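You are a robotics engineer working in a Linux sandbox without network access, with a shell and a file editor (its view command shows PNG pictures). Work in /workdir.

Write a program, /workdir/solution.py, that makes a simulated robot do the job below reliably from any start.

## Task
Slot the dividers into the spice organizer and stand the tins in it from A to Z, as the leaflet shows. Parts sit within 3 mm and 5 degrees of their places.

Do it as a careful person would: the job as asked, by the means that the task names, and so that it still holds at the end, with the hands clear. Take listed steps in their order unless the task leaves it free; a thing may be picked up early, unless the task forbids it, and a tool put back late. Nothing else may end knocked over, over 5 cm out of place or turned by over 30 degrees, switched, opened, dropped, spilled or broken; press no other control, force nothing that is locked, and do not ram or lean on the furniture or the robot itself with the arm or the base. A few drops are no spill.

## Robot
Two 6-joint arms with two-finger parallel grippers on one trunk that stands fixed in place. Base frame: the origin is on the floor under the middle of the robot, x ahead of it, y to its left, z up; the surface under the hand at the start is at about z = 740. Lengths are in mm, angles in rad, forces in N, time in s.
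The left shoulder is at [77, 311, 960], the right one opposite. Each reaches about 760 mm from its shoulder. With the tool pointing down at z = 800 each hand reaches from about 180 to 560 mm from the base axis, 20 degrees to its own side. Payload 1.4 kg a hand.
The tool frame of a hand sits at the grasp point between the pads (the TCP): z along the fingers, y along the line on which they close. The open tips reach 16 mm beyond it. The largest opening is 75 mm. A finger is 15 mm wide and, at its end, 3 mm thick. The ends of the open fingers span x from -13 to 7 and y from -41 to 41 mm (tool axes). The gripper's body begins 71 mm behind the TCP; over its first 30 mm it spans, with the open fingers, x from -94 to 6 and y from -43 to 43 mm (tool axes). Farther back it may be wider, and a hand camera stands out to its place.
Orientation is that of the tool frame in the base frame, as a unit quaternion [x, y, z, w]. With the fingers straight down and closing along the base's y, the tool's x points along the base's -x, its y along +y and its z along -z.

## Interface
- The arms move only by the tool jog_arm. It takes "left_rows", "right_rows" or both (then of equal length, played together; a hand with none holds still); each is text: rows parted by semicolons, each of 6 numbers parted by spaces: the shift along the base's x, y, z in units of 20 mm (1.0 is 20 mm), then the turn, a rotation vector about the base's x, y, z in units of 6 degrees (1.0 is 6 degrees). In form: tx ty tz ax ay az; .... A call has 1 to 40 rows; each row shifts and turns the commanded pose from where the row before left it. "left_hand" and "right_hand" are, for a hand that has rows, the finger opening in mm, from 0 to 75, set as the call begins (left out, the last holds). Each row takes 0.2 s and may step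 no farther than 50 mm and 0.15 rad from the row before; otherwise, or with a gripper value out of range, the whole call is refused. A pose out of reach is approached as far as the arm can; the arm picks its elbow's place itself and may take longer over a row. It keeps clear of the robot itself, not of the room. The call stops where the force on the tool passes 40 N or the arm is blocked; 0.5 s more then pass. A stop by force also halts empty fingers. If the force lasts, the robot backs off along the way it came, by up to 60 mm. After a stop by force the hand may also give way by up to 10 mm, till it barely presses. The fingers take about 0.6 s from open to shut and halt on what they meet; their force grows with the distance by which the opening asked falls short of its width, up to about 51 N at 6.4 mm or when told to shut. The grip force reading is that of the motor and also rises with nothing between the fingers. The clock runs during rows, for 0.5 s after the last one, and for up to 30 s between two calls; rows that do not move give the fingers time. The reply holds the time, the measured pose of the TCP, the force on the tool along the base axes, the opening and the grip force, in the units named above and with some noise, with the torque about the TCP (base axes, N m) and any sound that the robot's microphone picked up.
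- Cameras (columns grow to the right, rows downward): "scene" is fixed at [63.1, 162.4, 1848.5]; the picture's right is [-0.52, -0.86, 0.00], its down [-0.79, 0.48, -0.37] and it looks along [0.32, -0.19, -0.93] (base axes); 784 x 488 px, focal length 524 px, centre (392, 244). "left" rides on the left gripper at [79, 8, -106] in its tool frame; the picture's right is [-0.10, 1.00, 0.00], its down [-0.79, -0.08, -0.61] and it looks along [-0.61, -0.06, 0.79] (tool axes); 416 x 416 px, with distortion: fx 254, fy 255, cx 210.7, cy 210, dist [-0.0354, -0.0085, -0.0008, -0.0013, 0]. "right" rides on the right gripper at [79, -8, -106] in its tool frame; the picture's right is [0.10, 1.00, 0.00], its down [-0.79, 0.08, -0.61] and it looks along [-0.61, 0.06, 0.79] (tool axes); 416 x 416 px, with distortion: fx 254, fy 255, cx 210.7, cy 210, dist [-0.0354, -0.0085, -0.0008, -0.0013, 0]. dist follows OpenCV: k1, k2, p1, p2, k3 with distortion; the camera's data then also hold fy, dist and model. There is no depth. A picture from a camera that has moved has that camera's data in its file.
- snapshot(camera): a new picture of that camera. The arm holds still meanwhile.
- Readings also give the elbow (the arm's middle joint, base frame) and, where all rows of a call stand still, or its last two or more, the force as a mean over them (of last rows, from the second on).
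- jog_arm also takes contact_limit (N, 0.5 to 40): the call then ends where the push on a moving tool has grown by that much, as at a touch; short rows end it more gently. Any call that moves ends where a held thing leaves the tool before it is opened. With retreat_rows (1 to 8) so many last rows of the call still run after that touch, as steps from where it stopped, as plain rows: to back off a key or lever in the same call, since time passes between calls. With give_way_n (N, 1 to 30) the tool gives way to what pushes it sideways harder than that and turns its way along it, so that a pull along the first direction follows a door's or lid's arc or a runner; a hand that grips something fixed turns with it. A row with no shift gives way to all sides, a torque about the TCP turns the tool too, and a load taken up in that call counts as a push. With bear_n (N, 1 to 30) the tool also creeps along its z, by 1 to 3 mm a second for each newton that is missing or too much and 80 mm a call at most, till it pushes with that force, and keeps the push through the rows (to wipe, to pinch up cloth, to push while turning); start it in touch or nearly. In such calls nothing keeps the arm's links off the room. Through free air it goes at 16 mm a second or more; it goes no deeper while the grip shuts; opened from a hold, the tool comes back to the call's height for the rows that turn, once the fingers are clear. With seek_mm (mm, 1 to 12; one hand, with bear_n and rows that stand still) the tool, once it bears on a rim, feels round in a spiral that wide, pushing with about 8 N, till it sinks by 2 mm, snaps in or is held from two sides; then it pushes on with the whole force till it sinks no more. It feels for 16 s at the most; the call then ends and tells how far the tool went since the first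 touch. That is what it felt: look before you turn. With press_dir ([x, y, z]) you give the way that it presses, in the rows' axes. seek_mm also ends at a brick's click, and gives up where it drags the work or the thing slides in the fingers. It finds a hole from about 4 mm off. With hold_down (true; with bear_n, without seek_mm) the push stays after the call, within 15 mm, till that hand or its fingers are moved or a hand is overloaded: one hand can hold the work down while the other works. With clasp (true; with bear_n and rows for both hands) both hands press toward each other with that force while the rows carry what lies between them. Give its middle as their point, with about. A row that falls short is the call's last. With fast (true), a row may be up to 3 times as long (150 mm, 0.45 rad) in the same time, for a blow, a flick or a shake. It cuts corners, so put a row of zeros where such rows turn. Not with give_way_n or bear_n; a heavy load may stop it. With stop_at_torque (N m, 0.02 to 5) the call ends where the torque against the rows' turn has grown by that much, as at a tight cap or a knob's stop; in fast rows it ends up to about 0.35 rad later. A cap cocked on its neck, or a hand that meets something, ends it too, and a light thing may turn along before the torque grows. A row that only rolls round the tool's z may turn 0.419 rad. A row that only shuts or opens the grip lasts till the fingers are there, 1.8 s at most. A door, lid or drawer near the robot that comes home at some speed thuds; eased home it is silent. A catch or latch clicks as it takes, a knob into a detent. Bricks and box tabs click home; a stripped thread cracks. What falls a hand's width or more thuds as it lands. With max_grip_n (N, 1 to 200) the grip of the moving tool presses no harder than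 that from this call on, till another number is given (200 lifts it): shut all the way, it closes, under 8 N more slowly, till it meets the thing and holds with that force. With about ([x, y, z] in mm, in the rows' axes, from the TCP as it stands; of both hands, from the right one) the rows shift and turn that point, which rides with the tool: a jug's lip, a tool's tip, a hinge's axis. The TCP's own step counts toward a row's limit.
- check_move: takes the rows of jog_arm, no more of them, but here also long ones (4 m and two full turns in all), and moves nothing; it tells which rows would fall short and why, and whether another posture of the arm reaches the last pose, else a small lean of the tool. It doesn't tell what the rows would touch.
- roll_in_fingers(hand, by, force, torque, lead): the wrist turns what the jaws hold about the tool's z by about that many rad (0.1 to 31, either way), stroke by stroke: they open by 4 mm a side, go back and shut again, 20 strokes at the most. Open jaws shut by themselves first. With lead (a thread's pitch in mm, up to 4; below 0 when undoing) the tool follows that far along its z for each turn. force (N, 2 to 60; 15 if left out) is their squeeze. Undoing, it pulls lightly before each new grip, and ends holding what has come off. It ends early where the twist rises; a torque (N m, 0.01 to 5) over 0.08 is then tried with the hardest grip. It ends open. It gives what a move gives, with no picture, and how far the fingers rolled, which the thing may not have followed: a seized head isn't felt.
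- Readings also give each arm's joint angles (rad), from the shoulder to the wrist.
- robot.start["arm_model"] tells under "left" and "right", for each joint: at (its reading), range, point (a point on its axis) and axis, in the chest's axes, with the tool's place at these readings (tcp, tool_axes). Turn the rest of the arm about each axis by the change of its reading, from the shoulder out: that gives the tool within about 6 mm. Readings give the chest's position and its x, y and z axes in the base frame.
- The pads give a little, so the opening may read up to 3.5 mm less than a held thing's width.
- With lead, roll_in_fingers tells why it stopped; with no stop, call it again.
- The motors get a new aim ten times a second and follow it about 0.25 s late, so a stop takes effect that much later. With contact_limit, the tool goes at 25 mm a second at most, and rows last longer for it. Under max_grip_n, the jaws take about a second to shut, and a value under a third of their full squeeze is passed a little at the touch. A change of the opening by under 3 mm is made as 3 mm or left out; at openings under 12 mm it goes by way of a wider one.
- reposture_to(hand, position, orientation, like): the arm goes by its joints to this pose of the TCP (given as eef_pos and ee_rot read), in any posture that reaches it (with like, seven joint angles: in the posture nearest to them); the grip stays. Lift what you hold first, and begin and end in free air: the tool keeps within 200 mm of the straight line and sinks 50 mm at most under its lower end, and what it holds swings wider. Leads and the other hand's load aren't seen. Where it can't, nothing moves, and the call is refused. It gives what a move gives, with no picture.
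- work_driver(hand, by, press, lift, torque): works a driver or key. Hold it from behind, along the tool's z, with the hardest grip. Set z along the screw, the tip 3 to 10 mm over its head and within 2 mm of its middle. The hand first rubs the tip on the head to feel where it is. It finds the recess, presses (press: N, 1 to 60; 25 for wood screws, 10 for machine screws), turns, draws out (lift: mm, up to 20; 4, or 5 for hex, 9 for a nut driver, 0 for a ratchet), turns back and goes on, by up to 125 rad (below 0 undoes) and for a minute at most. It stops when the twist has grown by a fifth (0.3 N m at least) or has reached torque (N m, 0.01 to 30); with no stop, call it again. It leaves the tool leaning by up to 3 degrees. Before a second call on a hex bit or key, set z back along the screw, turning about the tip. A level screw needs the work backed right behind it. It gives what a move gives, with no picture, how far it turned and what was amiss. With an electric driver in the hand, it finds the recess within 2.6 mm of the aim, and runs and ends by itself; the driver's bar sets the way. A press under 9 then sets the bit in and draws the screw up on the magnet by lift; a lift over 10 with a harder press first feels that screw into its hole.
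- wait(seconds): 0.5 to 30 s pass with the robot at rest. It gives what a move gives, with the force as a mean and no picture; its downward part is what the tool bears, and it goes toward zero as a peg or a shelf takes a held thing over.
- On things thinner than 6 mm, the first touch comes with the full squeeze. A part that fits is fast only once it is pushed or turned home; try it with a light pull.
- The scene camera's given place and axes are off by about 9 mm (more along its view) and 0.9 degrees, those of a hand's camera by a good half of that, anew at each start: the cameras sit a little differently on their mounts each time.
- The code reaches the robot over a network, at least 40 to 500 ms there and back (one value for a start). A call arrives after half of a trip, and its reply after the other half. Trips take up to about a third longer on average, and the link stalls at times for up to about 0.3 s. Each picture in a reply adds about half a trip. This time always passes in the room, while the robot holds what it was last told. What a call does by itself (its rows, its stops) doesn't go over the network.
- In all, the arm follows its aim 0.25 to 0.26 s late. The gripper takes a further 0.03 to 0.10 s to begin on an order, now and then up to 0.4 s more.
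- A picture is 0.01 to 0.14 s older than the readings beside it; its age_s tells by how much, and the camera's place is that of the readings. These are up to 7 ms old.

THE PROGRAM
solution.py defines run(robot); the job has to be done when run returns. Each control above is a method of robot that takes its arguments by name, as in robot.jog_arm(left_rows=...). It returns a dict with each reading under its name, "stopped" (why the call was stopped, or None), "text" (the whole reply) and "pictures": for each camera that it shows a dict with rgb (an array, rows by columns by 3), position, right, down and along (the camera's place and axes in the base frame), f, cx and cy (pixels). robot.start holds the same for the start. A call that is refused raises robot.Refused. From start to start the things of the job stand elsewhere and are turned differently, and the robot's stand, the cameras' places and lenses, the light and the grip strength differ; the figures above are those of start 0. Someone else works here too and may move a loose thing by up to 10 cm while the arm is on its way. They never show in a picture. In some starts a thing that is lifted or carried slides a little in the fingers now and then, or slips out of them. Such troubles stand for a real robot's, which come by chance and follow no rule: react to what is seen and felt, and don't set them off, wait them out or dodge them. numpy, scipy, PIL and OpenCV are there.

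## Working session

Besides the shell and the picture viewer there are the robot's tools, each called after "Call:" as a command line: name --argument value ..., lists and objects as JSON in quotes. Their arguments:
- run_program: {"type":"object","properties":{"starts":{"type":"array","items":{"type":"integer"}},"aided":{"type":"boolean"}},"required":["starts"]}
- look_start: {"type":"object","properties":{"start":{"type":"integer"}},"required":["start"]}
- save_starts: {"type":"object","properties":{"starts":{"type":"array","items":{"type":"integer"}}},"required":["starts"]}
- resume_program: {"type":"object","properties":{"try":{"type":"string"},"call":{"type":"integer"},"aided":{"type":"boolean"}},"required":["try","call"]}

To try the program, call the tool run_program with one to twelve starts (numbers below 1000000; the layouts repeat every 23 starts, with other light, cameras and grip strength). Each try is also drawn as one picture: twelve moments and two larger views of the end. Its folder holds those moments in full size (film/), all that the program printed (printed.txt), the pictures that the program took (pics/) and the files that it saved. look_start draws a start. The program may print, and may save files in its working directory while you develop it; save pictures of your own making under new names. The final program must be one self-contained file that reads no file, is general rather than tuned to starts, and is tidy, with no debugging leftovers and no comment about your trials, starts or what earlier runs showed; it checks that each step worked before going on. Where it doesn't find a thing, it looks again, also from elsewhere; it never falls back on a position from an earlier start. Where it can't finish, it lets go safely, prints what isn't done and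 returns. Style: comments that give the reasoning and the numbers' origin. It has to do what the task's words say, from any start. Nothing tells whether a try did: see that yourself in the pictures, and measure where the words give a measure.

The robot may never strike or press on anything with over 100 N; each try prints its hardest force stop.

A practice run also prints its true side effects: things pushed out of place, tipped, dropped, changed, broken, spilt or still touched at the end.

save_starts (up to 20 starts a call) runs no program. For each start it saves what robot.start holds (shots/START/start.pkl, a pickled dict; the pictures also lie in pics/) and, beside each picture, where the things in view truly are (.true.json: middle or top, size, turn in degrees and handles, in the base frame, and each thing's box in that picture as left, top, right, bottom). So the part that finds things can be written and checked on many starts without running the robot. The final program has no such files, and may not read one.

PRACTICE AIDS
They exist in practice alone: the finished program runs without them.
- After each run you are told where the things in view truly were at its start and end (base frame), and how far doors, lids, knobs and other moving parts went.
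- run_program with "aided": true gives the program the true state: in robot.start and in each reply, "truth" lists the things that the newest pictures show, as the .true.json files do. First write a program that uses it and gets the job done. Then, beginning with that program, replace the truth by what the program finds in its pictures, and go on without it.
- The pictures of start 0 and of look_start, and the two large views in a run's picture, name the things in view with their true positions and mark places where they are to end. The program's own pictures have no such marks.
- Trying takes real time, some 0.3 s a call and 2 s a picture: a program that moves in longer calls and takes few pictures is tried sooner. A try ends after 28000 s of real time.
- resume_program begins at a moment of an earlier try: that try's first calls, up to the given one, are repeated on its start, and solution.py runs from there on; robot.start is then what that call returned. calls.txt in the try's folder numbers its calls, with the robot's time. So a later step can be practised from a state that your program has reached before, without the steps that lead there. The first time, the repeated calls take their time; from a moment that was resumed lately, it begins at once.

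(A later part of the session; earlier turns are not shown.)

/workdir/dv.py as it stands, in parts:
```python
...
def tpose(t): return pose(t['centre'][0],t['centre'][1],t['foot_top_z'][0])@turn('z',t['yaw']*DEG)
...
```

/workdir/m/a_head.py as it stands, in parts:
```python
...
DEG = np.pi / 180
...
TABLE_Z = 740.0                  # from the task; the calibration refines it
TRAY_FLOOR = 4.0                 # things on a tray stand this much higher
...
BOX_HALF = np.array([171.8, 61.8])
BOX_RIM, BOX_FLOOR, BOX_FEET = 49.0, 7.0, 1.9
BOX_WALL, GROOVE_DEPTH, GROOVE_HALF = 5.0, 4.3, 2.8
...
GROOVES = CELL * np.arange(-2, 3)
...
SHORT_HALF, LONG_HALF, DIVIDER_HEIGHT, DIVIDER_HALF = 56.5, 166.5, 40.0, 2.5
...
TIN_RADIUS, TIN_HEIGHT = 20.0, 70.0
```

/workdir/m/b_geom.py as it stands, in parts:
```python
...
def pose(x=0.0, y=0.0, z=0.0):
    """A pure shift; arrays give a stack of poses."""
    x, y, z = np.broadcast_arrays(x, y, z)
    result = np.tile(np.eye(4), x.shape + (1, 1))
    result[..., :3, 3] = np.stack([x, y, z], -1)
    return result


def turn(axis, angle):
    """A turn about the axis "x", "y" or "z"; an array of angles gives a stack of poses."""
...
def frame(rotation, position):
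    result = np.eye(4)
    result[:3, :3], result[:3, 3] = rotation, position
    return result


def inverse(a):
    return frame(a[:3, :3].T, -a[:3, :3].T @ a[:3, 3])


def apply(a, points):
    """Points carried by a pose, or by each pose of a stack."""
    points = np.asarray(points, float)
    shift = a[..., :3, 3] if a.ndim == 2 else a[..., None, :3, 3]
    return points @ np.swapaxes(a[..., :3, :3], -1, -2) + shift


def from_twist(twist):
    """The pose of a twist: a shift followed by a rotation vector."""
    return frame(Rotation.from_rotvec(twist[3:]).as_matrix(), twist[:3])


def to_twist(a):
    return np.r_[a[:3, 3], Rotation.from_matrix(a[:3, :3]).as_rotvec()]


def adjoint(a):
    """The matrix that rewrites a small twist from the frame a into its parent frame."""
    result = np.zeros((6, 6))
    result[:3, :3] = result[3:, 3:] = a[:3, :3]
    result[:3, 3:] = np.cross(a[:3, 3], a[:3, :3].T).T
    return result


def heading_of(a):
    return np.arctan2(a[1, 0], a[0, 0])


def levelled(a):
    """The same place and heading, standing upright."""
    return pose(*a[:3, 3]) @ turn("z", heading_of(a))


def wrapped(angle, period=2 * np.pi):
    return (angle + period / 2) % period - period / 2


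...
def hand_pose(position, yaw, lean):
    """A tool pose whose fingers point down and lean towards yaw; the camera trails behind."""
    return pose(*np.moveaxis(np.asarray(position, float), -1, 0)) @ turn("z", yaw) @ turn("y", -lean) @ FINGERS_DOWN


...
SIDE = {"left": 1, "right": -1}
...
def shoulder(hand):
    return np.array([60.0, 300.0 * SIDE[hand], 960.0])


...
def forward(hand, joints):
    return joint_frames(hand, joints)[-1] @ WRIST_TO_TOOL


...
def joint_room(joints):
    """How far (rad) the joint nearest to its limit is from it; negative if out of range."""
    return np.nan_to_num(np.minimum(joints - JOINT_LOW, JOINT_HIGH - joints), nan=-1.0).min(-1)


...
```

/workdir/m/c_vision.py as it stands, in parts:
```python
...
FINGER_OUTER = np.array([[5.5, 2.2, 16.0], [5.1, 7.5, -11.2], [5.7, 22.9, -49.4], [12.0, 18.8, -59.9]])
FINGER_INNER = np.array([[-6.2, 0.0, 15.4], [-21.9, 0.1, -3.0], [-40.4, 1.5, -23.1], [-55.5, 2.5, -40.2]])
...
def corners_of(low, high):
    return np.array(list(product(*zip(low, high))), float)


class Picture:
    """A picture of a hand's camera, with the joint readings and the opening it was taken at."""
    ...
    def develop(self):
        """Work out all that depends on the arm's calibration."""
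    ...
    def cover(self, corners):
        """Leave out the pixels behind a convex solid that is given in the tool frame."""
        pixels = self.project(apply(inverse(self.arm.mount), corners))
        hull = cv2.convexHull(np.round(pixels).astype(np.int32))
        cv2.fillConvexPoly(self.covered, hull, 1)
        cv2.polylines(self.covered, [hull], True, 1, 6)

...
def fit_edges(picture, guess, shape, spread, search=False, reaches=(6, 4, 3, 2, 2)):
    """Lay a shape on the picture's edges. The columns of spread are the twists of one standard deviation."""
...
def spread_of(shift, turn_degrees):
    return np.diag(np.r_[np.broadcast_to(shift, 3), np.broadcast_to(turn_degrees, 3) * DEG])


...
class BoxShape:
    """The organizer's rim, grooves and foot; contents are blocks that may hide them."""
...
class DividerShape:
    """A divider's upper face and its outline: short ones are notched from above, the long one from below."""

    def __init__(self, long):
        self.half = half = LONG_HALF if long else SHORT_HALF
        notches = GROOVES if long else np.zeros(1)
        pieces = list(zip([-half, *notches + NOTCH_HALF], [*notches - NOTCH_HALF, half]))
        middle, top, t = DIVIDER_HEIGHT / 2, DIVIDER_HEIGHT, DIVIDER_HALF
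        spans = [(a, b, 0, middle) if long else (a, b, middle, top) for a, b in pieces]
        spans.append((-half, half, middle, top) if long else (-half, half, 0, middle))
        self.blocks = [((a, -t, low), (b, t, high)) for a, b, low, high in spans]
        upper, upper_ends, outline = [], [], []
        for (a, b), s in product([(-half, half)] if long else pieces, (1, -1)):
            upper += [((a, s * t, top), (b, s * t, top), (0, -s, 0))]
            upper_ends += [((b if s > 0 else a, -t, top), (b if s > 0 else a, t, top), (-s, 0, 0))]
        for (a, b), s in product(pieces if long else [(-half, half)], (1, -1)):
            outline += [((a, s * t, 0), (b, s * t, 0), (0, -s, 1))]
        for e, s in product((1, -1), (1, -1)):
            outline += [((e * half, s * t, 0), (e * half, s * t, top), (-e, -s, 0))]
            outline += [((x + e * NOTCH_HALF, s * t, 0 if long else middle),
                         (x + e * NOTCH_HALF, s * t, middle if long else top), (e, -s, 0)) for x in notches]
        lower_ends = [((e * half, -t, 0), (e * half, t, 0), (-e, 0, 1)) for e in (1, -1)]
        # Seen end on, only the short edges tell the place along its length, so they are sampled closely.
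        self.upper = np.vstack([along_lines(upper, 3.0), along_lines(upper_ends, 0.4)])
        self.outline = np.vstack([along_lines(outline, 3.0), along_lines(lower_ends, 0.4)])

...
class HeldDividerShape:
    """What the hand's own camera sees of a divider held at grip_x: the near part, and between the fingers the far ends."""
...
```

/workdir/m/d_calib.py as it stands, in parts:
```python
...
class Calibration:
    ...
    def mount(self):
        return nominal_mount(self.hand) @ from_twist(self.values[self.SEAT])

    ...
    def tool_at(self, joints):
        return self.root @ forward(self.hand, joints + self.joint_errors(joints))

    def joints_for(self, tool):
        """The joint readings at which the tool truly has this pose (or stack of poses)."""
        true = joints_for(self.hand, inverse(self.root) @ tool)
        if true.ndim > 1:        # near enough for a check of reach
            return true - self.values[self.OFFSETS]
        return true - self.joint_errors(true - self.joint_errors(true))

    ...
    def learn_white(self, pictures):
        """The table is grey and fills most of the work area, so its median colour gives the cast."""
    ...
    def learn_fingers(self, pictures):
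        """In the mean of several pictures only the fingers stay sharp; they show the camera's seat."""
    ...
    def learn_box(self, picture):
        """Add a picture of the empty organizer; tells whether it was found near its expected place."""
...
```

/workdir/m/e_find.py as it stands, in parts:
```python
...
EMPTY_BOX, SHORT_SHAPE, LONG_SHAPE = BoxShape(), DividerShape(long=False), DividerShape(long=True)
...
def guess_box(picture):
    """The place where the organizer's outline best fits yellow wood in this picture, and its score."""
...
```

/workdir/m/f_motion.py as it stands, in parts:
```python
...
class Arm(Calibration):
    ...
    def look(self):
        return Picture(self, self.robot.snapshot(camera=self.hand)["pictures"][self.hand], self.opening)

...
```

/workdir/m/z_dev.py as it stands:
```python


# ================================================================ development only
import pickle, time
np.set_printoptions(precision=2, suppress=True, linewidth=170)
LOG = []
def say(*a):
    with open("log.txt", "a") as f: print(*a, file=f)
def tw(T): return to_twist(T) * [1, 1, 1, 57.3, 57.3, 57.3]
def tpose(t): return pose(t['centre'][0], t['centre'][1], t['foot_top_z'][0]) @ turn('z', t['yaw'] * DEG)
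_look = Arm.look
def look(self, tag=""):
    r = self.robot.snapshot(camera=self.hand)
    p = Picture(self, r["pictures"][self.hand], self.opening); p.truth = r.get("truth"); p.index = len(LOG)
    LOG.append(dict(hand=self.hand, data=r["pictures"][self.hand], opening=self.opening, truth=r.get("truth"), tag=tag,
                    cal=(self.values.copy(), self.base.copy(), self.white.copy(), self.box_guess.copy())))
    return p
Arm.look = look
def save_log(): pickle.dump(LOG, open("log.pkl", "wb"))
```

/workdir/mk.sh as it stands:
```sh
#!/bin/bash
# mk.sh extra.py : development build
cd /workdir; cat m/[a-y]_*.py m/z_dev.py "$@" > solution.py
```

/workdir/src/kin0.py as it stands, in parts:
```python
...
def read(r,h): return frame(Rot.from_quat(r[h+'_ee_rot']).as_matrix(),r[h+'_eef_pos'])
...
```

View /workdir/v/s.png

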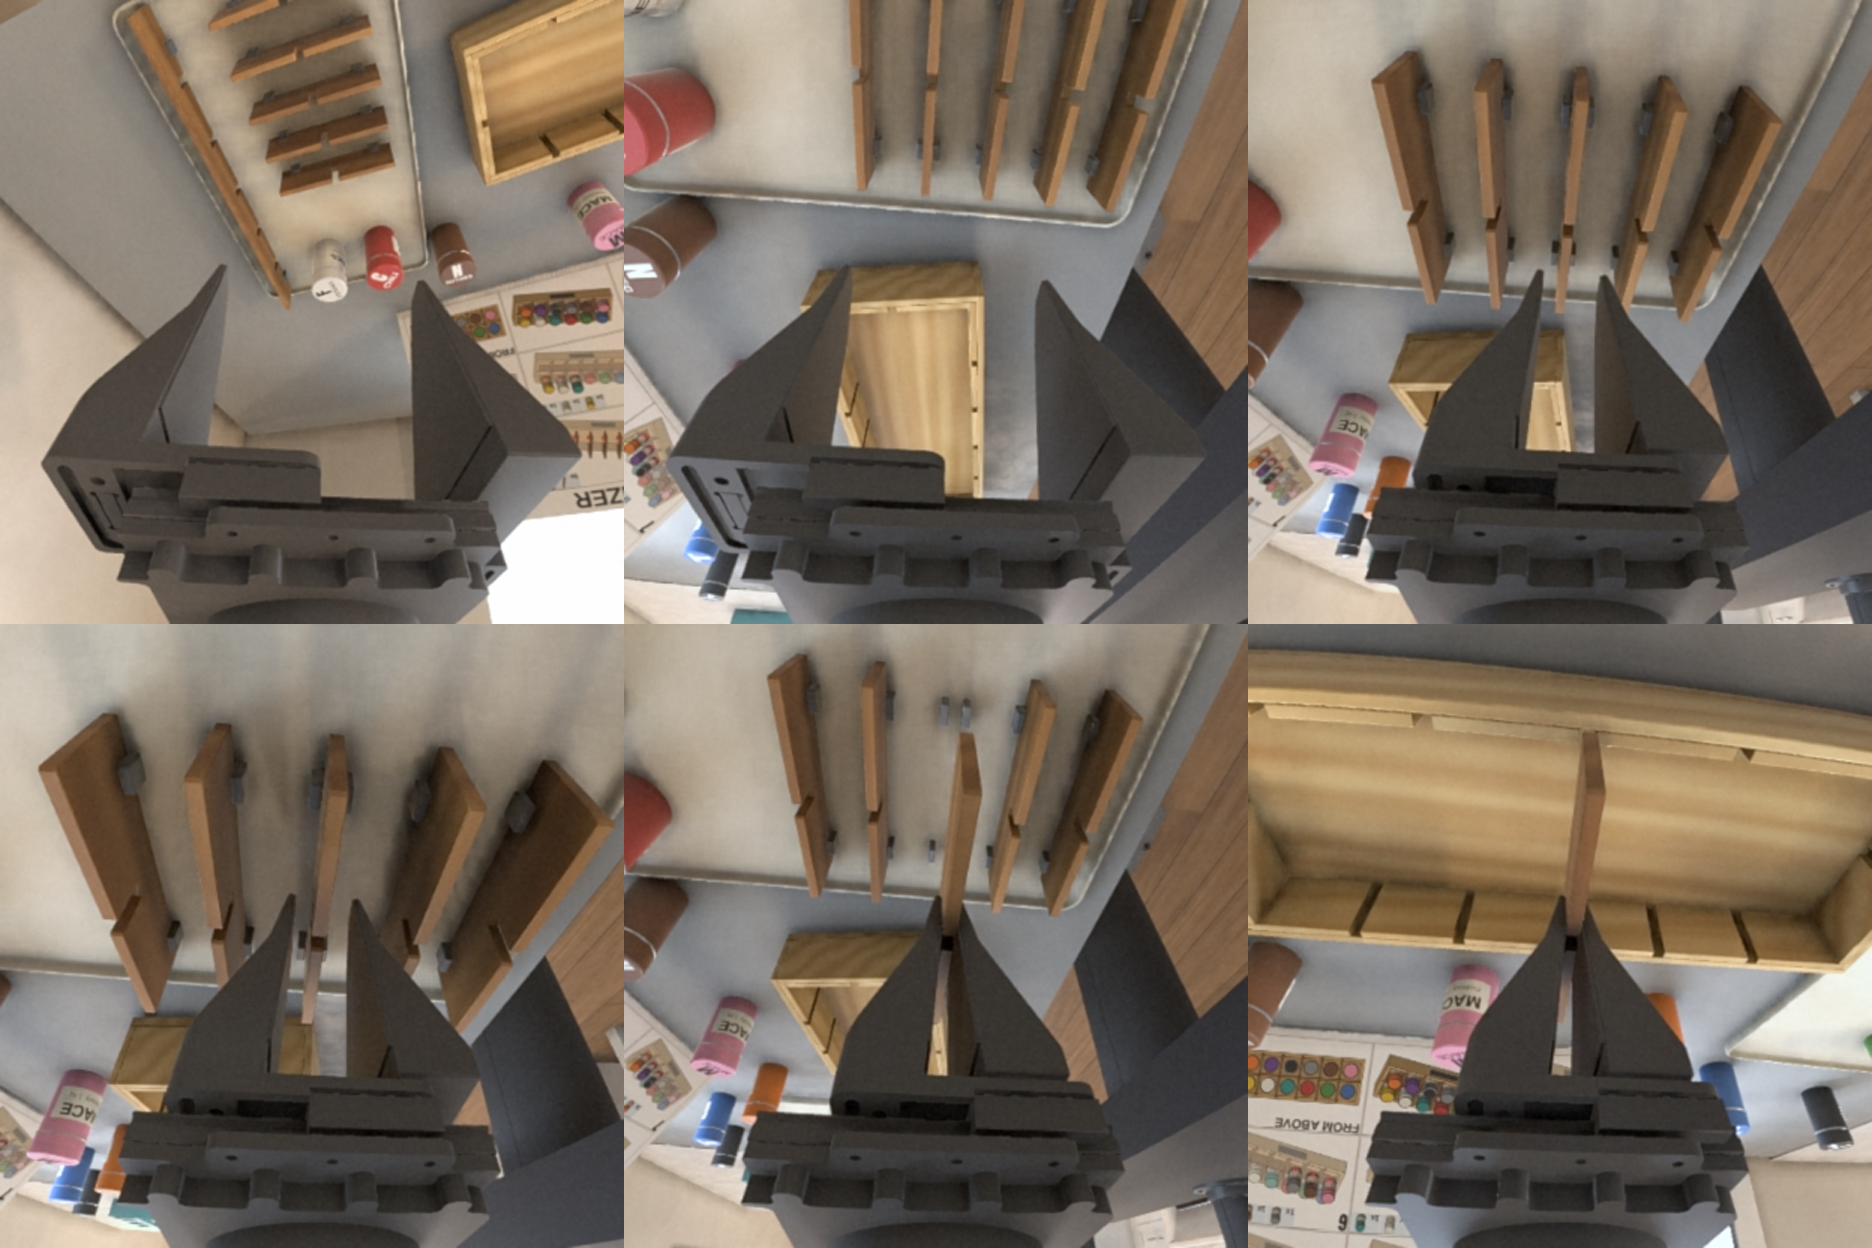

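```bash
cd /workdir && cp -r m m_old1 && python - <<'E'
import re
s=open('m/c_vision.py').read()
s=s.replace('''    def __init__(self, long):
        self.half = half = LONG_HALF if long else SHORT_HALF
''','''    height, rounding = DIVIDER_HEIGHT, 0.0

    def __init__(self, long):
        half = LONG_HALF if long else SHORT_HALF
        self.half = np.array([half, DIVIDER_HALF])
''').replace('''the long one from below."""

    height''','''the long one from below."""
    height''')
open('m/c_vision.py','w').write(s)
E
cat > m/f_plan.py <<'E'


# ---------------------------------------------------------------- what stands where, and room for the hand

@dataclass(eq=False)
class Part:
    name: str
    shape: object
    pose: np.ndarray = None      # None while it is not known where it is
    home: np.ndarray = None      # its place in the organizer's frame, once it sits there


@dataclass
class Solid:
    """An upright block with rounded corners; the pose is that of the middle of its foot."""
    pose: np.ndarray
    half: np.ndarray
    height: float
    rounding: float = 0.0

    def distance(self, points):
        local = apply(inverse(self.pose), points)
        x, y = np.moveaxis(np.abs(local[..., :2]) - self.half + self.rounding, -1, 0)
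        aside = np.hypot(np.maximum(x, 0), np.maximum(y, 0)) + np.minimum(np.maximum(x, y), 0) - self.rounding
        above = local[..., 2] - self.height
        return np.hypot(np.maximum(aside, 0), np.maximum(above, 0)) + np.minimum(np.maximum(aside, above), 0)


@dataclass
class Bench:
    """All that is known to stand on the table."""
    box: np.ndarray = None
    parts: list = field(default_factory=list)
    fixtures: list = field(default_factory=list)

    def move_box(self, place):
        self.box = pose(*place[:2, 3], TABLE_Z) @ turn("z", heading_of(place))
        for part in self.parts:
            if part.home is not None:
                part.pose = self.box @ part.home

    def solids(self, but=None):
        solids = [Solid(part.pose, part.shape.half, part.shape.height, part.shape.rounding)
                  for part in self.parts if part is not but and part.pose is not None]
        if self.box is not None:
            wall = (BOX_WALL + GROOVE_DEPTH) / 2
            for axis, side in product(np.eye(2), (1, -1)):
                solids.append(Solid(self.box @ pose(*side * axis * (BOX_HALF - wall)), np.where(axis, wall, BOX_HALF), BOX_RIM))
        return solids + self.fixtures


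def hand_spheres(opening):
    """Spheres (x, y, z, radius) in the tool frame that outline fingers, body and camera, as the other hand sees them."""
    spheres = [(86, 0, -114, 22), (50, 0, -116, 12), (-44, 0, -140, 40)]
    spheres += [(x, y, -85, 16) for x in (-80, -44, -8) for y in (-35, 0, 35)]
    for z in np.arange(16, -57, -6):
        front = np.interp(-z, -FINGER_INNER[:, 2], FINGER_INNER[:, 0]) - max(0, -40 - z)
        thickness = np.interp(-z, -FINGER_OUTER[:3, 2], FINGER_OUTER[:3, 1])
        spheres += [(x, side * (opening / 2 + out), z, 0)
                    for x in np.linspace(front, 5.5, 4) for out in (0, thickness) for side in (1, -1)]
    return np.array(spheres, float)


def clearance(tools, spheres, solids):
    """For each pose of a stack, the smallest gap between the spheres and the solids or a tray's rim."""
    centres = apply(tools, spheres[:, :3])
    gaps = centres[..., 2] - TABLE_Z - TRAY_FLOOR
    low, high = centres.reshape(-1, 3).min(0) - 80, centres.reshape(-1, 3).max(0) + 80
    for solid in solids:
        if np.linalg.norm(solid.pose[:2, 3] - np.clip(solid.pose[:3, 3], low, high)[:2]) < solid.half.max():
            gaps = np.minimum(gaps, solid.distance(centres))
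    return (gaps - spheres[:, 3]).min(-1)


def posture_cost(arm, tools):
    """Low where the joints are far from their limits and the wrist is straight; endless out of reach."""
    joints = arm.joints_for(tools)
    room = joint_room(joints)
    cost = 3 * np.exp(-np.maximum(room, 0) / 0.12) + 0.3 * joints[..., 4] ** 2 + 0.15 * joints[..., 5] ** 2
    return np.where(room > 0.04, cost, np.inf)


def grip_costs(arm, place, yaws, grips, opening, solids):
    """For each grip on a thing at this place, the cost of the best of the yaws, and the place turned by that yaw.

    All things stand on the table and the hand comes from above, so its lowest pose is the tightest.
    """
    places = place @ turn("z", yaws)
    tools = places[:, None] @ grips
    costs = np.maximum(posture_cost(arm, tools), posture_cost(arm, pose(z=50) @ tools))
    fine = np.isfinite(costs)
    if fine.any():
        gaps = clearance(tools[fine], hand_spheres(opening), solids)
        costs[fine] += np.where(gaps > 1, 5 * np.exp(-np.maximum(gaps, 0) / 5), np.inf)
    return costs.min(0), places[costs.argmin(0)]


SIGHT = np.array([-np.sin(20 * DEG), 0, np.cos(20 * DEG)])      # the middle of the view that the gripper leaves free


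def viewpoint(arm, point, distance, yaw, lean, solids):
    """The free tool pose nearest to the one that shows the point from this distance, yaw and lean."""
    further, turned, leans = np.meshgrid(np.arange(0, 161, 20), np.arange(-90, 91, 10) * DEG, np.arange(0, 61, 7.5) * DEG)
    hands = hand_pose(np.zeros(3), yaw + turned, leans)
    aimed = arm.mount[:3, 3] + (distance + further)[..., None] * SIGHT
    tools = pose(*np.moveaxis(point - (hands[..., :3, :3] @ aimed[..., None])[..., 0], -1, 0)) @ hands
    costs = posture_cost(arm, tools) + (further / 50) ** 2 + (turned / (20 * DEG)) ** 2 + ((leans - lean) / (20 * DEG)) ** 2
    for best in np.argsort(costs, axis=None)[:np.isfinite(costs).sum()]:
        tool = tools.reshape(-1, 4, 4)[best]
        spheres = hand_spheres(75)
        if (apply(tool, spheres[:, :3])[:, 2] - spheres[:, 3]).min() > CRUISE_Z and clearance(tool, spheres, solids) > 20:
            return tool
    return None
E
mv m/f_motion.py m/g_motion.py
cat > m/g_motion.py <<'E'


# ---------------------------------------------------------------- moving an arm

class Trouble(Exception):
    """A step did not go as planned; the caller looks again and decides what to do."""


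def between(start, end, shift_step, turn_step=4 * DEG):
    """Poses on the straight way from start (left out) to end."""
    shift, rotation = end[:3, 3] - start[:3, 3], to_twist(inverse(start) @ end)[3:]
    count = int(max(1, np.ceil(np.linalg.norm(shift) / shift_step), np.ceil(np.linalg.norm(rotation) / turn_step)))
    return [pose(*shift * k) @ start @ from_twist(np.r_[0, 0, 0, rotation * k]) for k in np.linspace(0, 1, count + 1)[1:]]


class Arm(Calibration):
    """One arm. All poses are true ones; the calibration turns them into what the motors are told."""

    def __init__(self, robot, hand, bench):
        super().__init__(hand)
        self.robot, self.bench, self.reply = robot, bench, robot.start
        self.command = self.reading          # rows count from the last command, not from the reading
        self.part, self.held = None, None    # what the hand holds, and its pose in the tool frame

    @property
    def reading(self):
        return frame(Rotation.from_quat(self.reply[self.hand + "_ee_rot"]).as_matrix(), self.reply[self.hand + "_eef_pos"])

    @property
    def tool(self):
        """Where the tool has got to."""
        return self.tool_at(joints_for(self.hand, self.reading))

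    @property
    def aim(self):
        """Where the tool was last told to be."""
        return self.tool_at(joints_for(self.hand, self.command))

    @property
    def opening(self):
        return self.reply[self.hand + "_gripper_width"]

    @property
    def force(self):
        return np.array(self.reply[self.hand + "_force"])

    def look(self):
        self.reply = self.robot.snapshot(camera=self.hand)
        return Picture(self, self.reply["pictures"][self.hand], self.opening)

    def play(self, path, rest=2, opening=None, touching=False, **options):
        """Go through a list of joint readings, then rest for some rows. Tells why it stopped early, if it did.

        In free air the next move counts from where the tool came to rest. While it is touching something
        it counts from the command, so that the soft joints keep up their push.
        """
        if not np.isfinite(path).all():
            raise Trouble(f"the {self.hand} arm cannot reach")
        commands = [self.command] + [forward(self.hand, joints) for joints in path]
        commands += commands[-1:] * rest
        if opening is not None:
            options[self.hand + "_hand"] = float(opening)
        for first in range(0, len(commands) - 1, 40):
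            part = commands[first:first + 41]
            rows = [np.r_[(b[:3, 3] - a[:3, 3]) / 20, to_twist(b @ inverse(a))[3:] / (6 * DEG)]
                    for a, b in zip(part, part[1:])]
            text = "; ".join(" ".join(f"{value:.5f}" for value in row) for row in rows)
            self.reply = self.robot.jog_arm(**{self.hand + "_rows": text}, **options)
            if self.reply["stopped"]:
                break
        self.command = commands[-1] if touching and not self.reply["stopped"] else self.reading
        return self.reply["stopped"]

    def line(self, stops, step):
        return [self.joints_for(at) for a, b in zip(stops, stops[1:]) for at in between(a, b, step)]

    def arc(self, start, goal):
        """The way on which all joints turn evenly, so that none leaves its range; it starts and ends softly."""
        start, end = self.joints_for(start), self.joints_for(goal)
        if not np.isfinite([start, end]).all():
            raise Trouble(f"the {self.hand} arm cannot reach")
        for count in range(1, 200):
            share = np.linspace(0, 1, count + 1)[:, None]
            path = start + (end - start) * (share - np.sin(2 * np.pi * share) / (3 * np.pi))
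            tools = forward(self.hand, path)
            steps = np.abs([to_twist(inverse(a) @ b) for a, b in zip(tools, tools[1:])])
            if np.linalg.norm(steps[:, :3], axis=1).max() < 40 and np.linalg.norm(steps[:, 3:], axis=1).max() < 0.14:
                return list(path[1:])

    def slide(self, *goals, step=15.0, **options):
        """Go to each of the tool poses in a straight line."""
        return self.play(self.line([self.aim, *goals], step), **options)

    def settle(self, goal, step=8.0, tolerance=0.7):
        """Go to a pose in free air, and make up for what the joints' friction leaves over."""
        for _ in range(3):
            self.slide(goal, step=step)
            if np.linalg.norm((self.tool - goal)[:3, 3]) < tolerance:
                break

    def grip(self, opening, **options):
        return self.play([], rest=5, opening=opening, **options)

    def spheres(self):
        """The outline of the hand and of what it holds."""
        spheres = hand_spheres(self.opening)
        if self.part is not None:
            (length, width), height = self.part.shape.half, self.part.shape.height
            points = list(product(np.linspace(-length, length, int(length / 12) + 2), (-width, width), (0, height)))
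            spheres = np.vstack([spheres, np.c_[apply(self.held, points), np.zeros(len(points))]])
        return spheres

    def raised(self, tool, extra=0.0):
        """The pose above this one in which hand and load pass over all tins."""
        spheres = self.spheres()
        lowest = (apply(tool, spheres[:, :3])[:, 2] - spheres[:, 3]).min()
        return pose(z=max(0, CRUISE_Z + extra - lowest)) @ tool

    def drawn_in(self, tool, radius):
        """The pose turned upright and drawn back towards the shoulder, short of the leaflet."""
        out = tool[:2, 3] - shoulder(self.hand)[:2]
        heading = np.arctan2(out[1], out[0])
        yaw = heading + np.clip(wrapped(np.arctan2(-tool[0, 1], tool[1, 1]) - heading), -1.2, 1.2)
        place = shoulder(self.hand)[:2] + out * min(1, radius / np.linalg.norm(out))
        return self.raised(hand_pose([*place, tool[2, 3]], yaw, 0.6 * np.arccos(-tool[2, 2])), 25)

    def travel(self, goal, **options):
        """Go up, over and down to a tool pose, by the first of a few routes that keeps clear of everything."""
        start, solids, routes = self.aim, self.bench.solids(but=self.part), []
        for extra, radius in ((0, None), (25, None), (50, None), (0, 440), (0, 360), (0, 280)):
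            stops = [self.raised(start, extra), self.raised(goal, extra)]
            if radius:
                stops[1:1] = self.drawn_in(start, radius), self.drawn_in(goal, radius)
            if joint_room(self.joints_for(np.array(stops[1:]))).min() < 0 or np.isnan(self.joints_for(stops[0])).any():
                continue
            over = [joints for a, b in zip(stops, stops[1:]) for joints in self.arc(a, b)]
            tools = np.array([self.tool_at(joints) for joints in over])
            routes.append((clearance(tools, self.spheres(), solids).min(), stops, over))
            if routes[-1][0] > 14:
                break
        if not routes or max(route[0] for route in routes) < 2:
            raise Trouble(f"no free way for the {self.hand} arm")
        _, stops, over = max(routes, key=lambda route: route[0])
        stopped = self.play(self.line([start, stops[0]], 20) + over + self.line([stops[-1], goal], 15), rest=3, **options)
        if stopped:
            raise Trouble(f"the {self.hand} arm was stopped on its way: {stopped}")

    def polar(self, radius, inward, z, lean):
        """A tool pose that faces away from the shoulder; inward is its heading towards the other arm, in degrees."""
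        yaw = -SIDE[self.hand] * inward * DEG
        position = shoulder(self.hand) * [1, 1, 0] + [radius * np.cos(yaw), radius * np.sin(yaw), z]
        return hand_pose(position, yaw, lean * DEG)

    def park(self):
        """Wait at the robot's side, out of the other arm's way."""
        rest = self.polar(250, -45, 970, 0)
        if np.linalg.norm((self.tool - rest)[:3, 3]) > 30:
            self.travel(rest)

    def view(self, point, distance, yaw, lean, solids=()):
        """A picture of the point from about this distance and direction; None if the arm cannot get there."""
        tool = viewpoint(self, point, distance, yaw, lean, self.bench.solids() + list(solids))
        if tool is None:
            return None
        self.travel(tool)
        return self.look()
E
python - <<'E'
s=open('/workdir/m/a_head.py').read()
s+='''
CRUISE_Z = TABLE_Z + BOX_FLOOR + TIN_HEIGHT + 20     # whatever travels stays above this height
'''
open('/workdir/m/a_head.py','w').write(s)
s=open('/workdir/m/z_dev.py').read()
s=s.replace('''    r = self.robot.snapshot(camera=self.hand)
    p = Picture(self, r["pictures"][self.hand], self.opening); p.truth''','''    p = _look(self); r = self.reply; tag = tag or sys._getframe(1).f_code.co_name
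    p.truth''').replace('import pickle, time','import pickle, time, sys')
open('/workdir/m/z_dev.py','w').write(s)
E
cat m/z_dev.py | tail -9
```

```text
_look = Arm.look
def look(self, tag=""):
    p = _look(self); r = self.reply; tag = tag or sys._getframe(1).f_code.co_name
    p.truth = r.get("truth"); p.index = len(LOG)
    LOG.append(dict(hand=self.hand, data=r["pictures"][self.hand], opening=self.opening, truth=r.get("truth"), tag=tag,
                    cal=(self.values.copy(), self.base.copy(), self.white.copy(), self.box_guess.copy())))
    return p
Arm.look = look
def save_log(): pickle.dump(LOG, open("log.pkl", "wb"))
```

```bash
cd /workdir && cat > m/h_divider.py <<'E'


# ---------------------------------------------------------------- taking a part

PAD = np.array([-3.0, 0.0, 6.0])         # the middle of a finger's pad in the tool frame


def grip_at(x, z, lean):
    """The tool's pose in a part's frame that puts the pads' middle at this point of it."""
    return hand_pose([x, 0, z], 0, lean * DEG) @ pose(*-PAD)


def locate(picture, guess, shape, spread, search=True, least=0.35):
    """Where a thing truly is that is expected at this pose; None if its edges are not there."""
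    fit = fit_edges(picture, inverse(picture.camera) @ guess, shape, spread, search)
    say('   fit', type(shape).__name__, picture.index, round(fit.share, 2), round(fit.support), tw(inverse(guess) @ picture.camera @ fit.pose))
    return picture.camera @ fit.pose if fit.share > least and fit.support > 15 else None


def box_shape(bench):
    """The organizer with what sits in it."""
    contents = []
    for part in bench.parts:
        if part.home is not None:
            corners = apply(part.home, corners_of((*-part.shape.half, 0), (*part.shape.half, part.shape.height)))
            contents.append((corners.min(0), corners.max(0)))
    return BoxShape(contents)


def locate_box(picture, bench, shift=3.0):
    """The organizer's pose as this picture has it, small tilts included: they make up for the arm's errors."""
    arm = picture.arm
    if arm.part is not None:
        shape = arm.part.shape
        picture.cover(apply(arm.held, corners_of((*-shape.half, 0), (*shape.half, shape.height))))
    box = locate(picture, bench.box, box_shape(bench), spread_of((shift, shift, 2), (0.5, 0.5, shift / 4)), least=0.25)
    if box is None:
        raise Trouble("the organizer is not where it was")
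    bench.move_box(box)
    return box


def take(arm, part, grip, opening):
    """Grasp a standing part and lift it. Its pose has to be turned so that the grip fits it."""
    arm.travel(arm.raised(pose(z=45) @ part.pose @ grip), opening=opening)
    for spread, search in ((spread_of((5, 4, 2), (0.4, 0.4, 2)), True), (spread_of(2, (0.4, 0.4, 1)), False)):
        found = locate(arm.look(), part.pose, part.shape, spread, search)
        if found is None:
            raise Trouble(f"{part.name} is not where it was")
        part.pose = levelled(found)
        if search:
            arm.slide(pose(z=35) @ part.pose @ grip, rest=0)
            arm.slide(part.pose @ grip, step=8, rest=3)
    # The jaws centre the part and turn it square; the rest stays as it was seen.
    seen = to_twist(inverse(part.pose) @ arm.tool @ inverse(grip))
    say('  at grasp', seen * [1, 1, 1, 57.3, 57.3, 57.3])
    arm.grip(0)
    if abs(arm.opening - 2 * part.shape.half[1] + 1) > 3:
        arm.grip(opening)
        raise Trouble(f"the fingers missed {part.name}")
    arm.part, arm.held = part, inverse(from_twist(seen * [1, 0, 1, 0, 1, 0]) @ grip)
    arm.slide(pose(z=14) @ arm.aim, step=3, rest=0, touching=True)
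    arm.slide(arm.raised(arm.aim))
    say('  lifted', arm.opening, arm.force)


# ---------------------------------------------------------------- slotting the dividers in

SLOT_DEPTH = BOX_RIM - BOX_FLOOR


def over_slot(half, x, far_y, far_z, near_y, near_z, roll):
    """A divider's pose in its slot's frame, from where its lower corners are beside the grooves and over the rim."""
    yaw, tilt = np.arcsin((far_y - near_y) / (2 * half)), np.arcsin((near_z - far_z) / (2 * half))
    return pose(half + x, far_y, SLOT_DEPTH + far_z) @ turn("z", yaw) @ turn("y", tilt) @ turn("x", -roll * DEG) @ pose(-half)


# The grooves leave 0.3 mm of play, less than the arm can aim. But it gives way by 3 mm for each
# newton, so each end is pressed on the rim and wiped over its groove, rolled so that one edge catches.
# Columns as in over_slot. Places under the rim or beyond a groove's wall stand for a push.
THREADING = np.array([
    (-2.3, -3.0, 3.0, -4.5, 8.0, 6),      # the far end hovers beside its groove, short of the groove's back
    (-2.3, -3.0, -2.0, -4.5, 3.0, 6),     # it lands on the rim
    (-2.3, 7.0, -2.5, -2.0, 2.5, 6),      # and is wiped across till it drops in
    (-2.3, 2.0, -3.0, -3.0, 2.5, 3),
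    (5.0, 2.0, -3.0, -3.0, 2.5, 3),       # pushed to the groove's back, the near end is level with its own groove
    (4.0, 1.0, -4.5, -3.0, -2.5, 3),      # the near end lands
    (4.0, 1.0, -4.5, 8.0, -2.5, 3),       # and is wiped across too
    (2.0, 0.5, -5.0, 3.0, -5.0, 1),
    (0.0, 0.0, -8.0, 0.0, -8.0, 0)])


def where(arm, slot, tag):
    half = arm.part.shape.half[0]
    d = inverse(slot) @ arm.tool @ arm.held
    e = apply(d, [[half, 0, 0], [-half, 0, 0]]) - [[half, 0, SLOT_DEPTH], [-half, 0, SLOT_DEPTH]]
    say('  ', tag, 'far', e[0], 'near', e[1], 'roll', tw(d)[3].round(1), 'F', slot[:3, :3].T @ arm.force)


def press(arm, lag, step=2.5):
    """Go down until the tool stays this far above its aim; the joints push with about 2 N for each millimetre."""
    for _ in range(5):
        missing = lag - (arm.tool - arm.aim)[2, 3]
        if missing < 1:
            return True
        arm.slide(pose(z=-missing) @ arm.aim, step=step, touching=True)
    return False


def held_divider(picture, guess, spread):
    """The pose of the held short divider in the tool frame, refined by the hand's own picture."""
    arm = picture.arm
    picture.covered[:] = 0
    shape = HeldDividerShape(arm.part.shape, apply(inverse(arm.held), PAD)[0])
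    fit = fit_edges(picture, inverse(arm.mount) @ guess, shape, spread, search=True, reaches=(4, 3, 2, 2))
    say('   held', picture.index, round(fit.share, 2), round(fit.support), tw(inverse(guess) @ arm.mount @ fit.pose), 'vs old', tw(inverse(arm.held) @ arm.mount @ fit.pose))
    return arm.mount @ fit.pose


def gauge_short(arm, home):
    """Rest the divider on the rim beside its slot. That gives its height and levels it; a picture gives the rest."""
    half = arm.part.shape.half[0]
    beside = over_slot(half, 0, -9, 0, -9, 0, 0)
    slot = arm.bench.box @ home
    arm.slide(slot @ pose(z=2) @ beside @ inverse(arm.held), step=6, touching=True)
    press(arm, 5.5)
    where(arm, slot, 'touch')
    picture = arm.look()
    slot = locate_box(picture, arm.bench, 1.5) @ home
    seen = to_twist(inverse(slot) @ picture.tool @ arm.held)
    resting = slot @ from_twist(seen * [1, 1, 0, 1, 0, 1] + [0, 0, SLOT_DEPTH, 0, 0, 0])
    arm.held = held_divider(picture, inverse(picture.tool) @ resting, spread_of((3, 0.5, 0.2), (0.4, 0.15, 0.4)))
    arm.slide(pose(z=12) @ arm.aim, step=4)


def thread(arm, home, shift):
    """One attempt to get both ends into their grooves and the divider down on the floor."""
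    half = arm.part.shape.half[0]
    stops = THREADING + np.array([shift, 0, 0, 0, 0, 0])
    arm.slide(arm.bench.box @ home @ over_slot(half, *stops[0]) @ inverse(arm.held), step=4)
    slot = locate_box(arm.look(), arm.bench, 1.5) @ home
    arm.settle(slot @ over_slot(half, *stops[0]) @ inverse(arm.held), step=2)
    where(arm, slot, 'start')
    for k, (a, b) in enumerate(zip(stops, stops[1:])):
        rows = np.linspace(a, b, int(np.abs(b - a).max() / 1.3) + 2)[1:]
        arm.play([arm.joints_for(slot @ over_slot(half, *row) @ inverse(arm.held)) for row in rows], rest=0, touching=True)
        where(arm, slot, k + 1)
    for depth in (16, 28, SLOT_DEPTH + 5):
        arm.slide(slot @ pose(z=SLOT_DEPTH - depth) @ inverse(arm.held), step=3, touching=True)
        where(arm, slot, f'depth {depth}')
        height = (inverse(slot) @ arm.tool @ arm.held)[2, 3]
        if height > max(SLOT_DEPTH - depth, 0) + 3.5:
            arm.look('stuck')
            arm.slide(slot @ pose(z=SLOT_DEPTH + 12) @ inverse(arm.held), step=5)
            return False
    return True


def let_go(arm, opening):
    """Take the push off, open, and rise out of the way."""
    arm.slide(arm.tool, step=3, rest=0)
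    arm.grip(opening)
    arm.part = arm.held = None
    arm.slide(arm.raised(arm.aim), step=12)


def slot_in(arm, part, home):
    bench = arm.bench
    offsets, leans = np.array(list(product((0, -15, -28), range(0, 46, 5)))).T
    grips = np.array([grip_at(x, 25, lean) for x, lean in zip(offsets, leans)])
    ends, solids = np.array([0, np.pi]), bench.solids(but=part)
    taking, starts = grip_costs(arm, part.pose, ends, grips, 20, solids)
    placing, goals = grip_costs(arm, bench.box @ home, ends, grips, 14, solids)
    costs = taking + placing + np.abs(offsets) / 10 + ((leans - 10) / 25) ** 2
    best = costs.argmin()
    say('PLAN', part.name, offsets[best], leans[best], costs[best])
    if not np.isfinite(costs[best]):
        raise Trouble(f"no grip for {part.name}")
    part.pose, home = starts[best], inverse(bench.box) @ goals[best]
    take(arm, part, grips[best], 20)
    arm.travel(bench.box @ home @ pose(0, -9, SLOT_DEPTH + 18) @ inverse(arm.held))
    picture = arm.look()
    locate_box(picture, bench, 4)
    arm.held = held_divider(picture, arm.held, adjoint(pose(z=25)) @ spread_of((2, 0.5, 2), (0.4, 2, 0.4)))
    for shift in (0, -1, 1, 0):
        gauge_short(arm, home)
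        ok = thread(arm, home, shift)
        say('RESULT', part.name, shift, ok)
        if ok:
            break
    else:
        raise Trouble(f"{part.name} does not go in")
    let_go(arm, 14)
    part.home = home
    picture = arm.look()
    locate(picture, locate_box(picture, bench) @ home, part.shape, spread_of((1, 1, 4), (0.5, 3, 0.5)))
E
cat > x4.py <<'E'
class TinStub:
    half=np.array([20.,20.]);height=70.;rounding=20.
def calibrate(a):
    P=[]
    for v in ((190,-30,1000,0),(190,30,1000,0),(330,28,1020,10),(430,22,1020,25),(430,-2,1020,25),(330,-22,1020,10)):
        a.travel(a.polar(*v));P.append(a.look('survey'))
    a.learn_white(P);[p.develop() for p in P];a.learn_fingers(P);[p.develop() for p in P]
    G=[guess_box(p) for p in P];order=np.argsort([-g[0] for g in G]);a.box_guess=G[order[0]][1]
    for k in order:
        if G[k][0]>130: a.learn_box(P[k])
    c=a.box[:3,3]+[0,0,40];rad=np.arctan2(*(c-shoulder(a.hand))[1::-1])
    for dy,lean,d in ((-50,0,240),(50,0,260),(0,30,240),(70,25,230),(-60,20,240)):
        p=a.view(c,d,rad+dy*DEG,lean*DEG)
        if p is not None: say('cal',a.learn_box(p),a.box_fits[-1][1].share);P.append(p)
    return P
def truth_parts(truths):
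    T={}
    for t in truths: T[(t['name'],tuple(np.round(np.array(t['centre'])/8)) if 'short' in t['name'] else 0)]=t
    return list(T.values())
def run(robot):
    try: main(robot)
    except Trouble as e: say('TROUBLE',e)
    finally: save_log()
def prepare(robot,hands):
    bench=Bench();arms={h:Arm(robot,h,bench) for h in SIDE};P=[]
    for a in arms.values(): a.park()
    for h in hands:
        P+=calibrate(arms[h])
        if h!=hands[-1]: arms[h].park()
    T=truth_parts(robot.start['truth']+[t for p in P for t in p.truth]);O=tpose(T[0])
    for h in hands:
        a=arms[h];B=a.box
        if abs(wrapped(heading_of(B)-heading_of(O)))>1.5: B=B@turn('z',np.pi)
        a.base=O@inverse(B)
    bench.box=O
    for t in T[1:]: bench.parts.append(Part(t['name'],TinStub if 'tin' in t['name'] else LONG_SHAPE if 'long' in t['name'] else SHORT_SHAPE,tpose(t)))
    return bench,arms
def main(robot):
    bench,arms=prepare(robot,['right'])
    homes=sorted([pose(g,0,BOX_FLOOR)@turn('z',np.pi/2) for g in GROOVES],key=lambda h:-(bench.box@h)[1,3])
    for part,home in zip([p for p in bench.parts if 'short' in p.name],homes): slot_in(arms['right'],part,home)
E
./mk.sh x4.py
```

```text
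(no output)
```

Call:
run_program --starts '[0]' --aided true

```text
start 0: the program crashed; ended at 7 s after 3 calls; force stops 0; side effects: none; picture: runs/018_start0/film.png
truly, at the start (base frame, mm): spice organizer middle [408.0, -143.0, 764.0], turned 99.0 degrees; short divider middle [307.0, -440.0, 764.0], turned -90.0 degrees; short divider middle [343.0, -440.0, 764.0], turned -90.0 degrees; short divider middle [379.0, -440.0, 764.0], turned -90.0 degrees; short divider middle [415.0, -440.0, 764.0], turned -90.0 degrees; short divider middle [451.0, -440.0, 764.0], turned -90.0 degrees; long divider middle [449.0, -548.0, 764.0], turned 0.0 degrees; anise tin middle [682.0, 105.0, 775.0], turned 100.0 degrees; basil tin middle [567.0, 232.0, 779.0], turned -173.0 degrees; chili tin middle [563.0, -414.0, 779.0], turned 144.0 degrees; dill tin middle [417.0, 188.0, 779.0], turned 39.0 degrees; fennel tin middle [564.0, -478.0, 779.0], turned -171.0 degrees; ginger tin middle [312.0, 164.0, 779.0], turned -142.0 degrees; mace tin middle [572.0, -181.0, 775.0], turned -56.0 degrees; nutmeg tin middle [584.0, -336.0, 775.0], turned 97.0 degrees; oregano tin middle [566.0, 397.0, 775.0], turned 159.0 degrees
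truly, at the end (base frame, mm): spice organizer middle [408.0, -143.0, 764.0], turned 99.0 degrees; short divider middle [307.0, -440.0, 764.0], turned -90.0 degrees; short divider middle [343.0, -440.0, 764.0], turned -90.0 degrees; short divider middle [379.0, -440.0, 764.0], turned -90.0 degrees; short divider middle [415.0, -440.0, 764.0], turned -90.0 degrees; short divider middle [451.0, -440.0, 764.0], turned -90.0 degrees; long divider middle [449.0, -548.0, 764.0], turned 0.0 degrees; anise tin middle [682.0, 105.0, 775.0], turned 100.0 degrees; basil tin middle [567.0, 232.0, 779.0], turned -173.0 degrees; chili tin middle [563.0, -414.0, 779.0], turned 144.0 degrees; dill tin middle [417.0, 188.0, 779.0], turned 39.0 degrees; fennel tin middle [564.0, -478.0, 779.0], turned -171.0 degrees; ginger tin middle [312.0, 164.0, 779.0], turned -142.0 degrees; mace tin middle [572.0, -181.0, 775.0], turned -56.0 degrees; nutmeg tin middle [584.0, -336.0, 775.0], turned 97.0 degrees; oregano tin middle [566.0, 397.0, 775.0], turned 159.0 degrees
Traceback (most recent call last):
  File "solution.py", line 1207, in run
    try: main(robot)
         ~~~~^^^^^^^
  File "solution.py", line 1225, in main
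    bench,arms=prepare(robot,['right'])
               ~~~~~~~^^^^^^^^^^^^^^^^^
  File "solution.py", line 1214, in prepare
    P+=calibrate(arms[h])
       ~~~~~~~~~^^^^^^^^^
  File "solution.py", line 1192, in calibrate
    a.travel(a.polar(*v));P.append(a.look('survey'))
                                   ~~~~~~^^^^^^^^^^
  File "solution.py", line 1180, in look
    p = _look(self); r = self.reply; tag = tag or sys._getframe(1).f_code.co_name
  File "solution.py", line 854, in look
    return Picture(self, self.reply["pictures"][self.hand], self.opening)
                                                            ^^^^^^^^^^^^
  File "solution.py", line 846, in opening
    return self.reply[self.hand + "_gripper_width"]
           ~~~~~~~~~~^^^^^^^^^^^^^^^^^^^^^^^^^^^^^^
KeyError: 'right_gripper_width'
```

```bash
cd /workdir && cat runs/018*/log.txt | head -90; cat runs/018*/printed.txt | tail
```

```text
                                   ~~~~~~^^^^^^^^^^
  File "solution.py", line 1180, in look
    p = _look(self); r = self.reply; tag = tag or sys._getframe(1).f_code.co_name
  File "solution.py", line 854, in look
    return Picture(self, self.reply["pictures"][self.hand], self.opening)
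                                                            ^^^^^^^^^^^^
  File "solution.py", line 846, in opening
    return self.reply[self.hand + "_gripper_width"]
           ~~~~~~~~~~^^^^^^^^^^^^^^^^^^^^^^^^^^^^^^
KeyError: 'right_gripper_width'cat: 'runs/018*/log.txt': No such file or directory
```

```bash
cd /workdir && python - <<'E'
s=open('m/g_motion.py').read()
s=s.replace('''        self.reply = self.robot.snapshot(camera=self.hand)
        return Picture(self, self.reply["pictures"][self.hand], self.opening)''','''        return Picture(self, self.robot.snapshot(camera=self.hand)["pictures"][self.hand], self.opening)''')
open('m/g_motion.py','w').write(s)
s=open('m/z_dev.py').read()
s=s.replace('''    p = _look(self); r = self.reply; tag = tag or sys._getframe(1).f_code.co_name
''','''    r = self.robot.snapshot(camera=self.hand); tag = tag or sys._getframe(1).f_code.co_name
    p = Picture(self, r["pictures"][self.hand], self.opening)
''').replace('_look = Arm.look\n','').replace("tag=tag,","tag=tag, held=self.held, box=self.bench.box,")
open('m/z_dev.py','w').write(s)
E
./mk.sh x4.py
```

```text
(no output)
```

Call:
run_program --starts '[0]' --aided true

```text
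start 0: the program ran to its end; ended at 196 s after 121 calls; force stops 0; side effects: spices short0 is still touched; picture: runs/019_start0/film.png
truly, at the start (base frame, mm): spice organizer middle [408.0, -143.0, 764.0], turned 99.0 degrees; short divider middle [307.0, -440.0, 764.0], turned -90.0 degrees; short divider middle [343.0, -440.0, 764.0], turned -90.0 degrees; short divider middle [379.0, -440.0, 764.0], turned -90.0 degrees; short divider middle [415.0, -440.0, 764.0], turned -90.0 degrees; short divider middle [451.0, -440.0, 764.0], turned -90.0 degrees; long divider middle [449.0, -548.0, 764.0], turned 0.0 degrees; anise tin middle [682.0, 105.0, 775.0], turned 100.0 degrees; basil tin middle [567.0, 232.0, 779.0], turned -173.0 degrees; chili tin middle [563.0, -414.0, 779.0], turned 144.0 degrees; dill tin middle [417.0, 188.0, 779.0], turned 39.0 degrees; fennel tin middle [564.0, -478.0, 779.0], turned -171.0 degrees; ginger tin middle [312.0, 164.0, 779.0], turned -142.0 degrees; mace tin middle [572.0, -181.0, 775.0], turned -56.0 degrees; nutmeg tin middle [584.0, -336.0, 775.0], turned 97.0 degrees; oregano tin middle [566.0, 397.0, 775.0], turned 159.0 degrees
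truly, at the end (base frame, mm): spice organizer middle [411.0, -141.0, 764.0], turned 98.0 degrees; short divider middle [394.0, -32.0, 811.0], turned 8.0 degrees; short divider middle [343.0, -440.0, 764.0], turned -90.0 degrees; short divider middle [379.0, -440.0, 764.0], turned -90.0 degrees; short divider middle [415.0, -440.0, 764.0], turned -90.0 degrees; short divider middle [451.0, -440.0, 764.0], turned -90.0 degrees; long divider middle [449.0, -548.0, 764.0], turned 0.0 degrees; anise tin middle [682.0, 105.0, 775.0], turned 100.0 degrees; basil tin middle [567.0, 232.0, 779.0], turned -173.0 degrees; chili tin middle [563.0, -414.0, 779.0], turned 144.0 degrees; dill tin middle [417.0, 188.0, 779.0], turned 39.0 degrees; fennel tin middle [564.0, -478.0, 779.0], turned -171.0 degrees; ginger tin middle [312.0, 164.0, 779.0], turned -142.0 degrees; mace tin middle [572.0, -181.0, 775.0], turned -56.0 degrees; nutmeg tin middle [584.0, -336.0, 775.0], turned 97.0 degrees; oregano tin middle [566.0, 397.0, 775.0], turned 159.0 degrees
```

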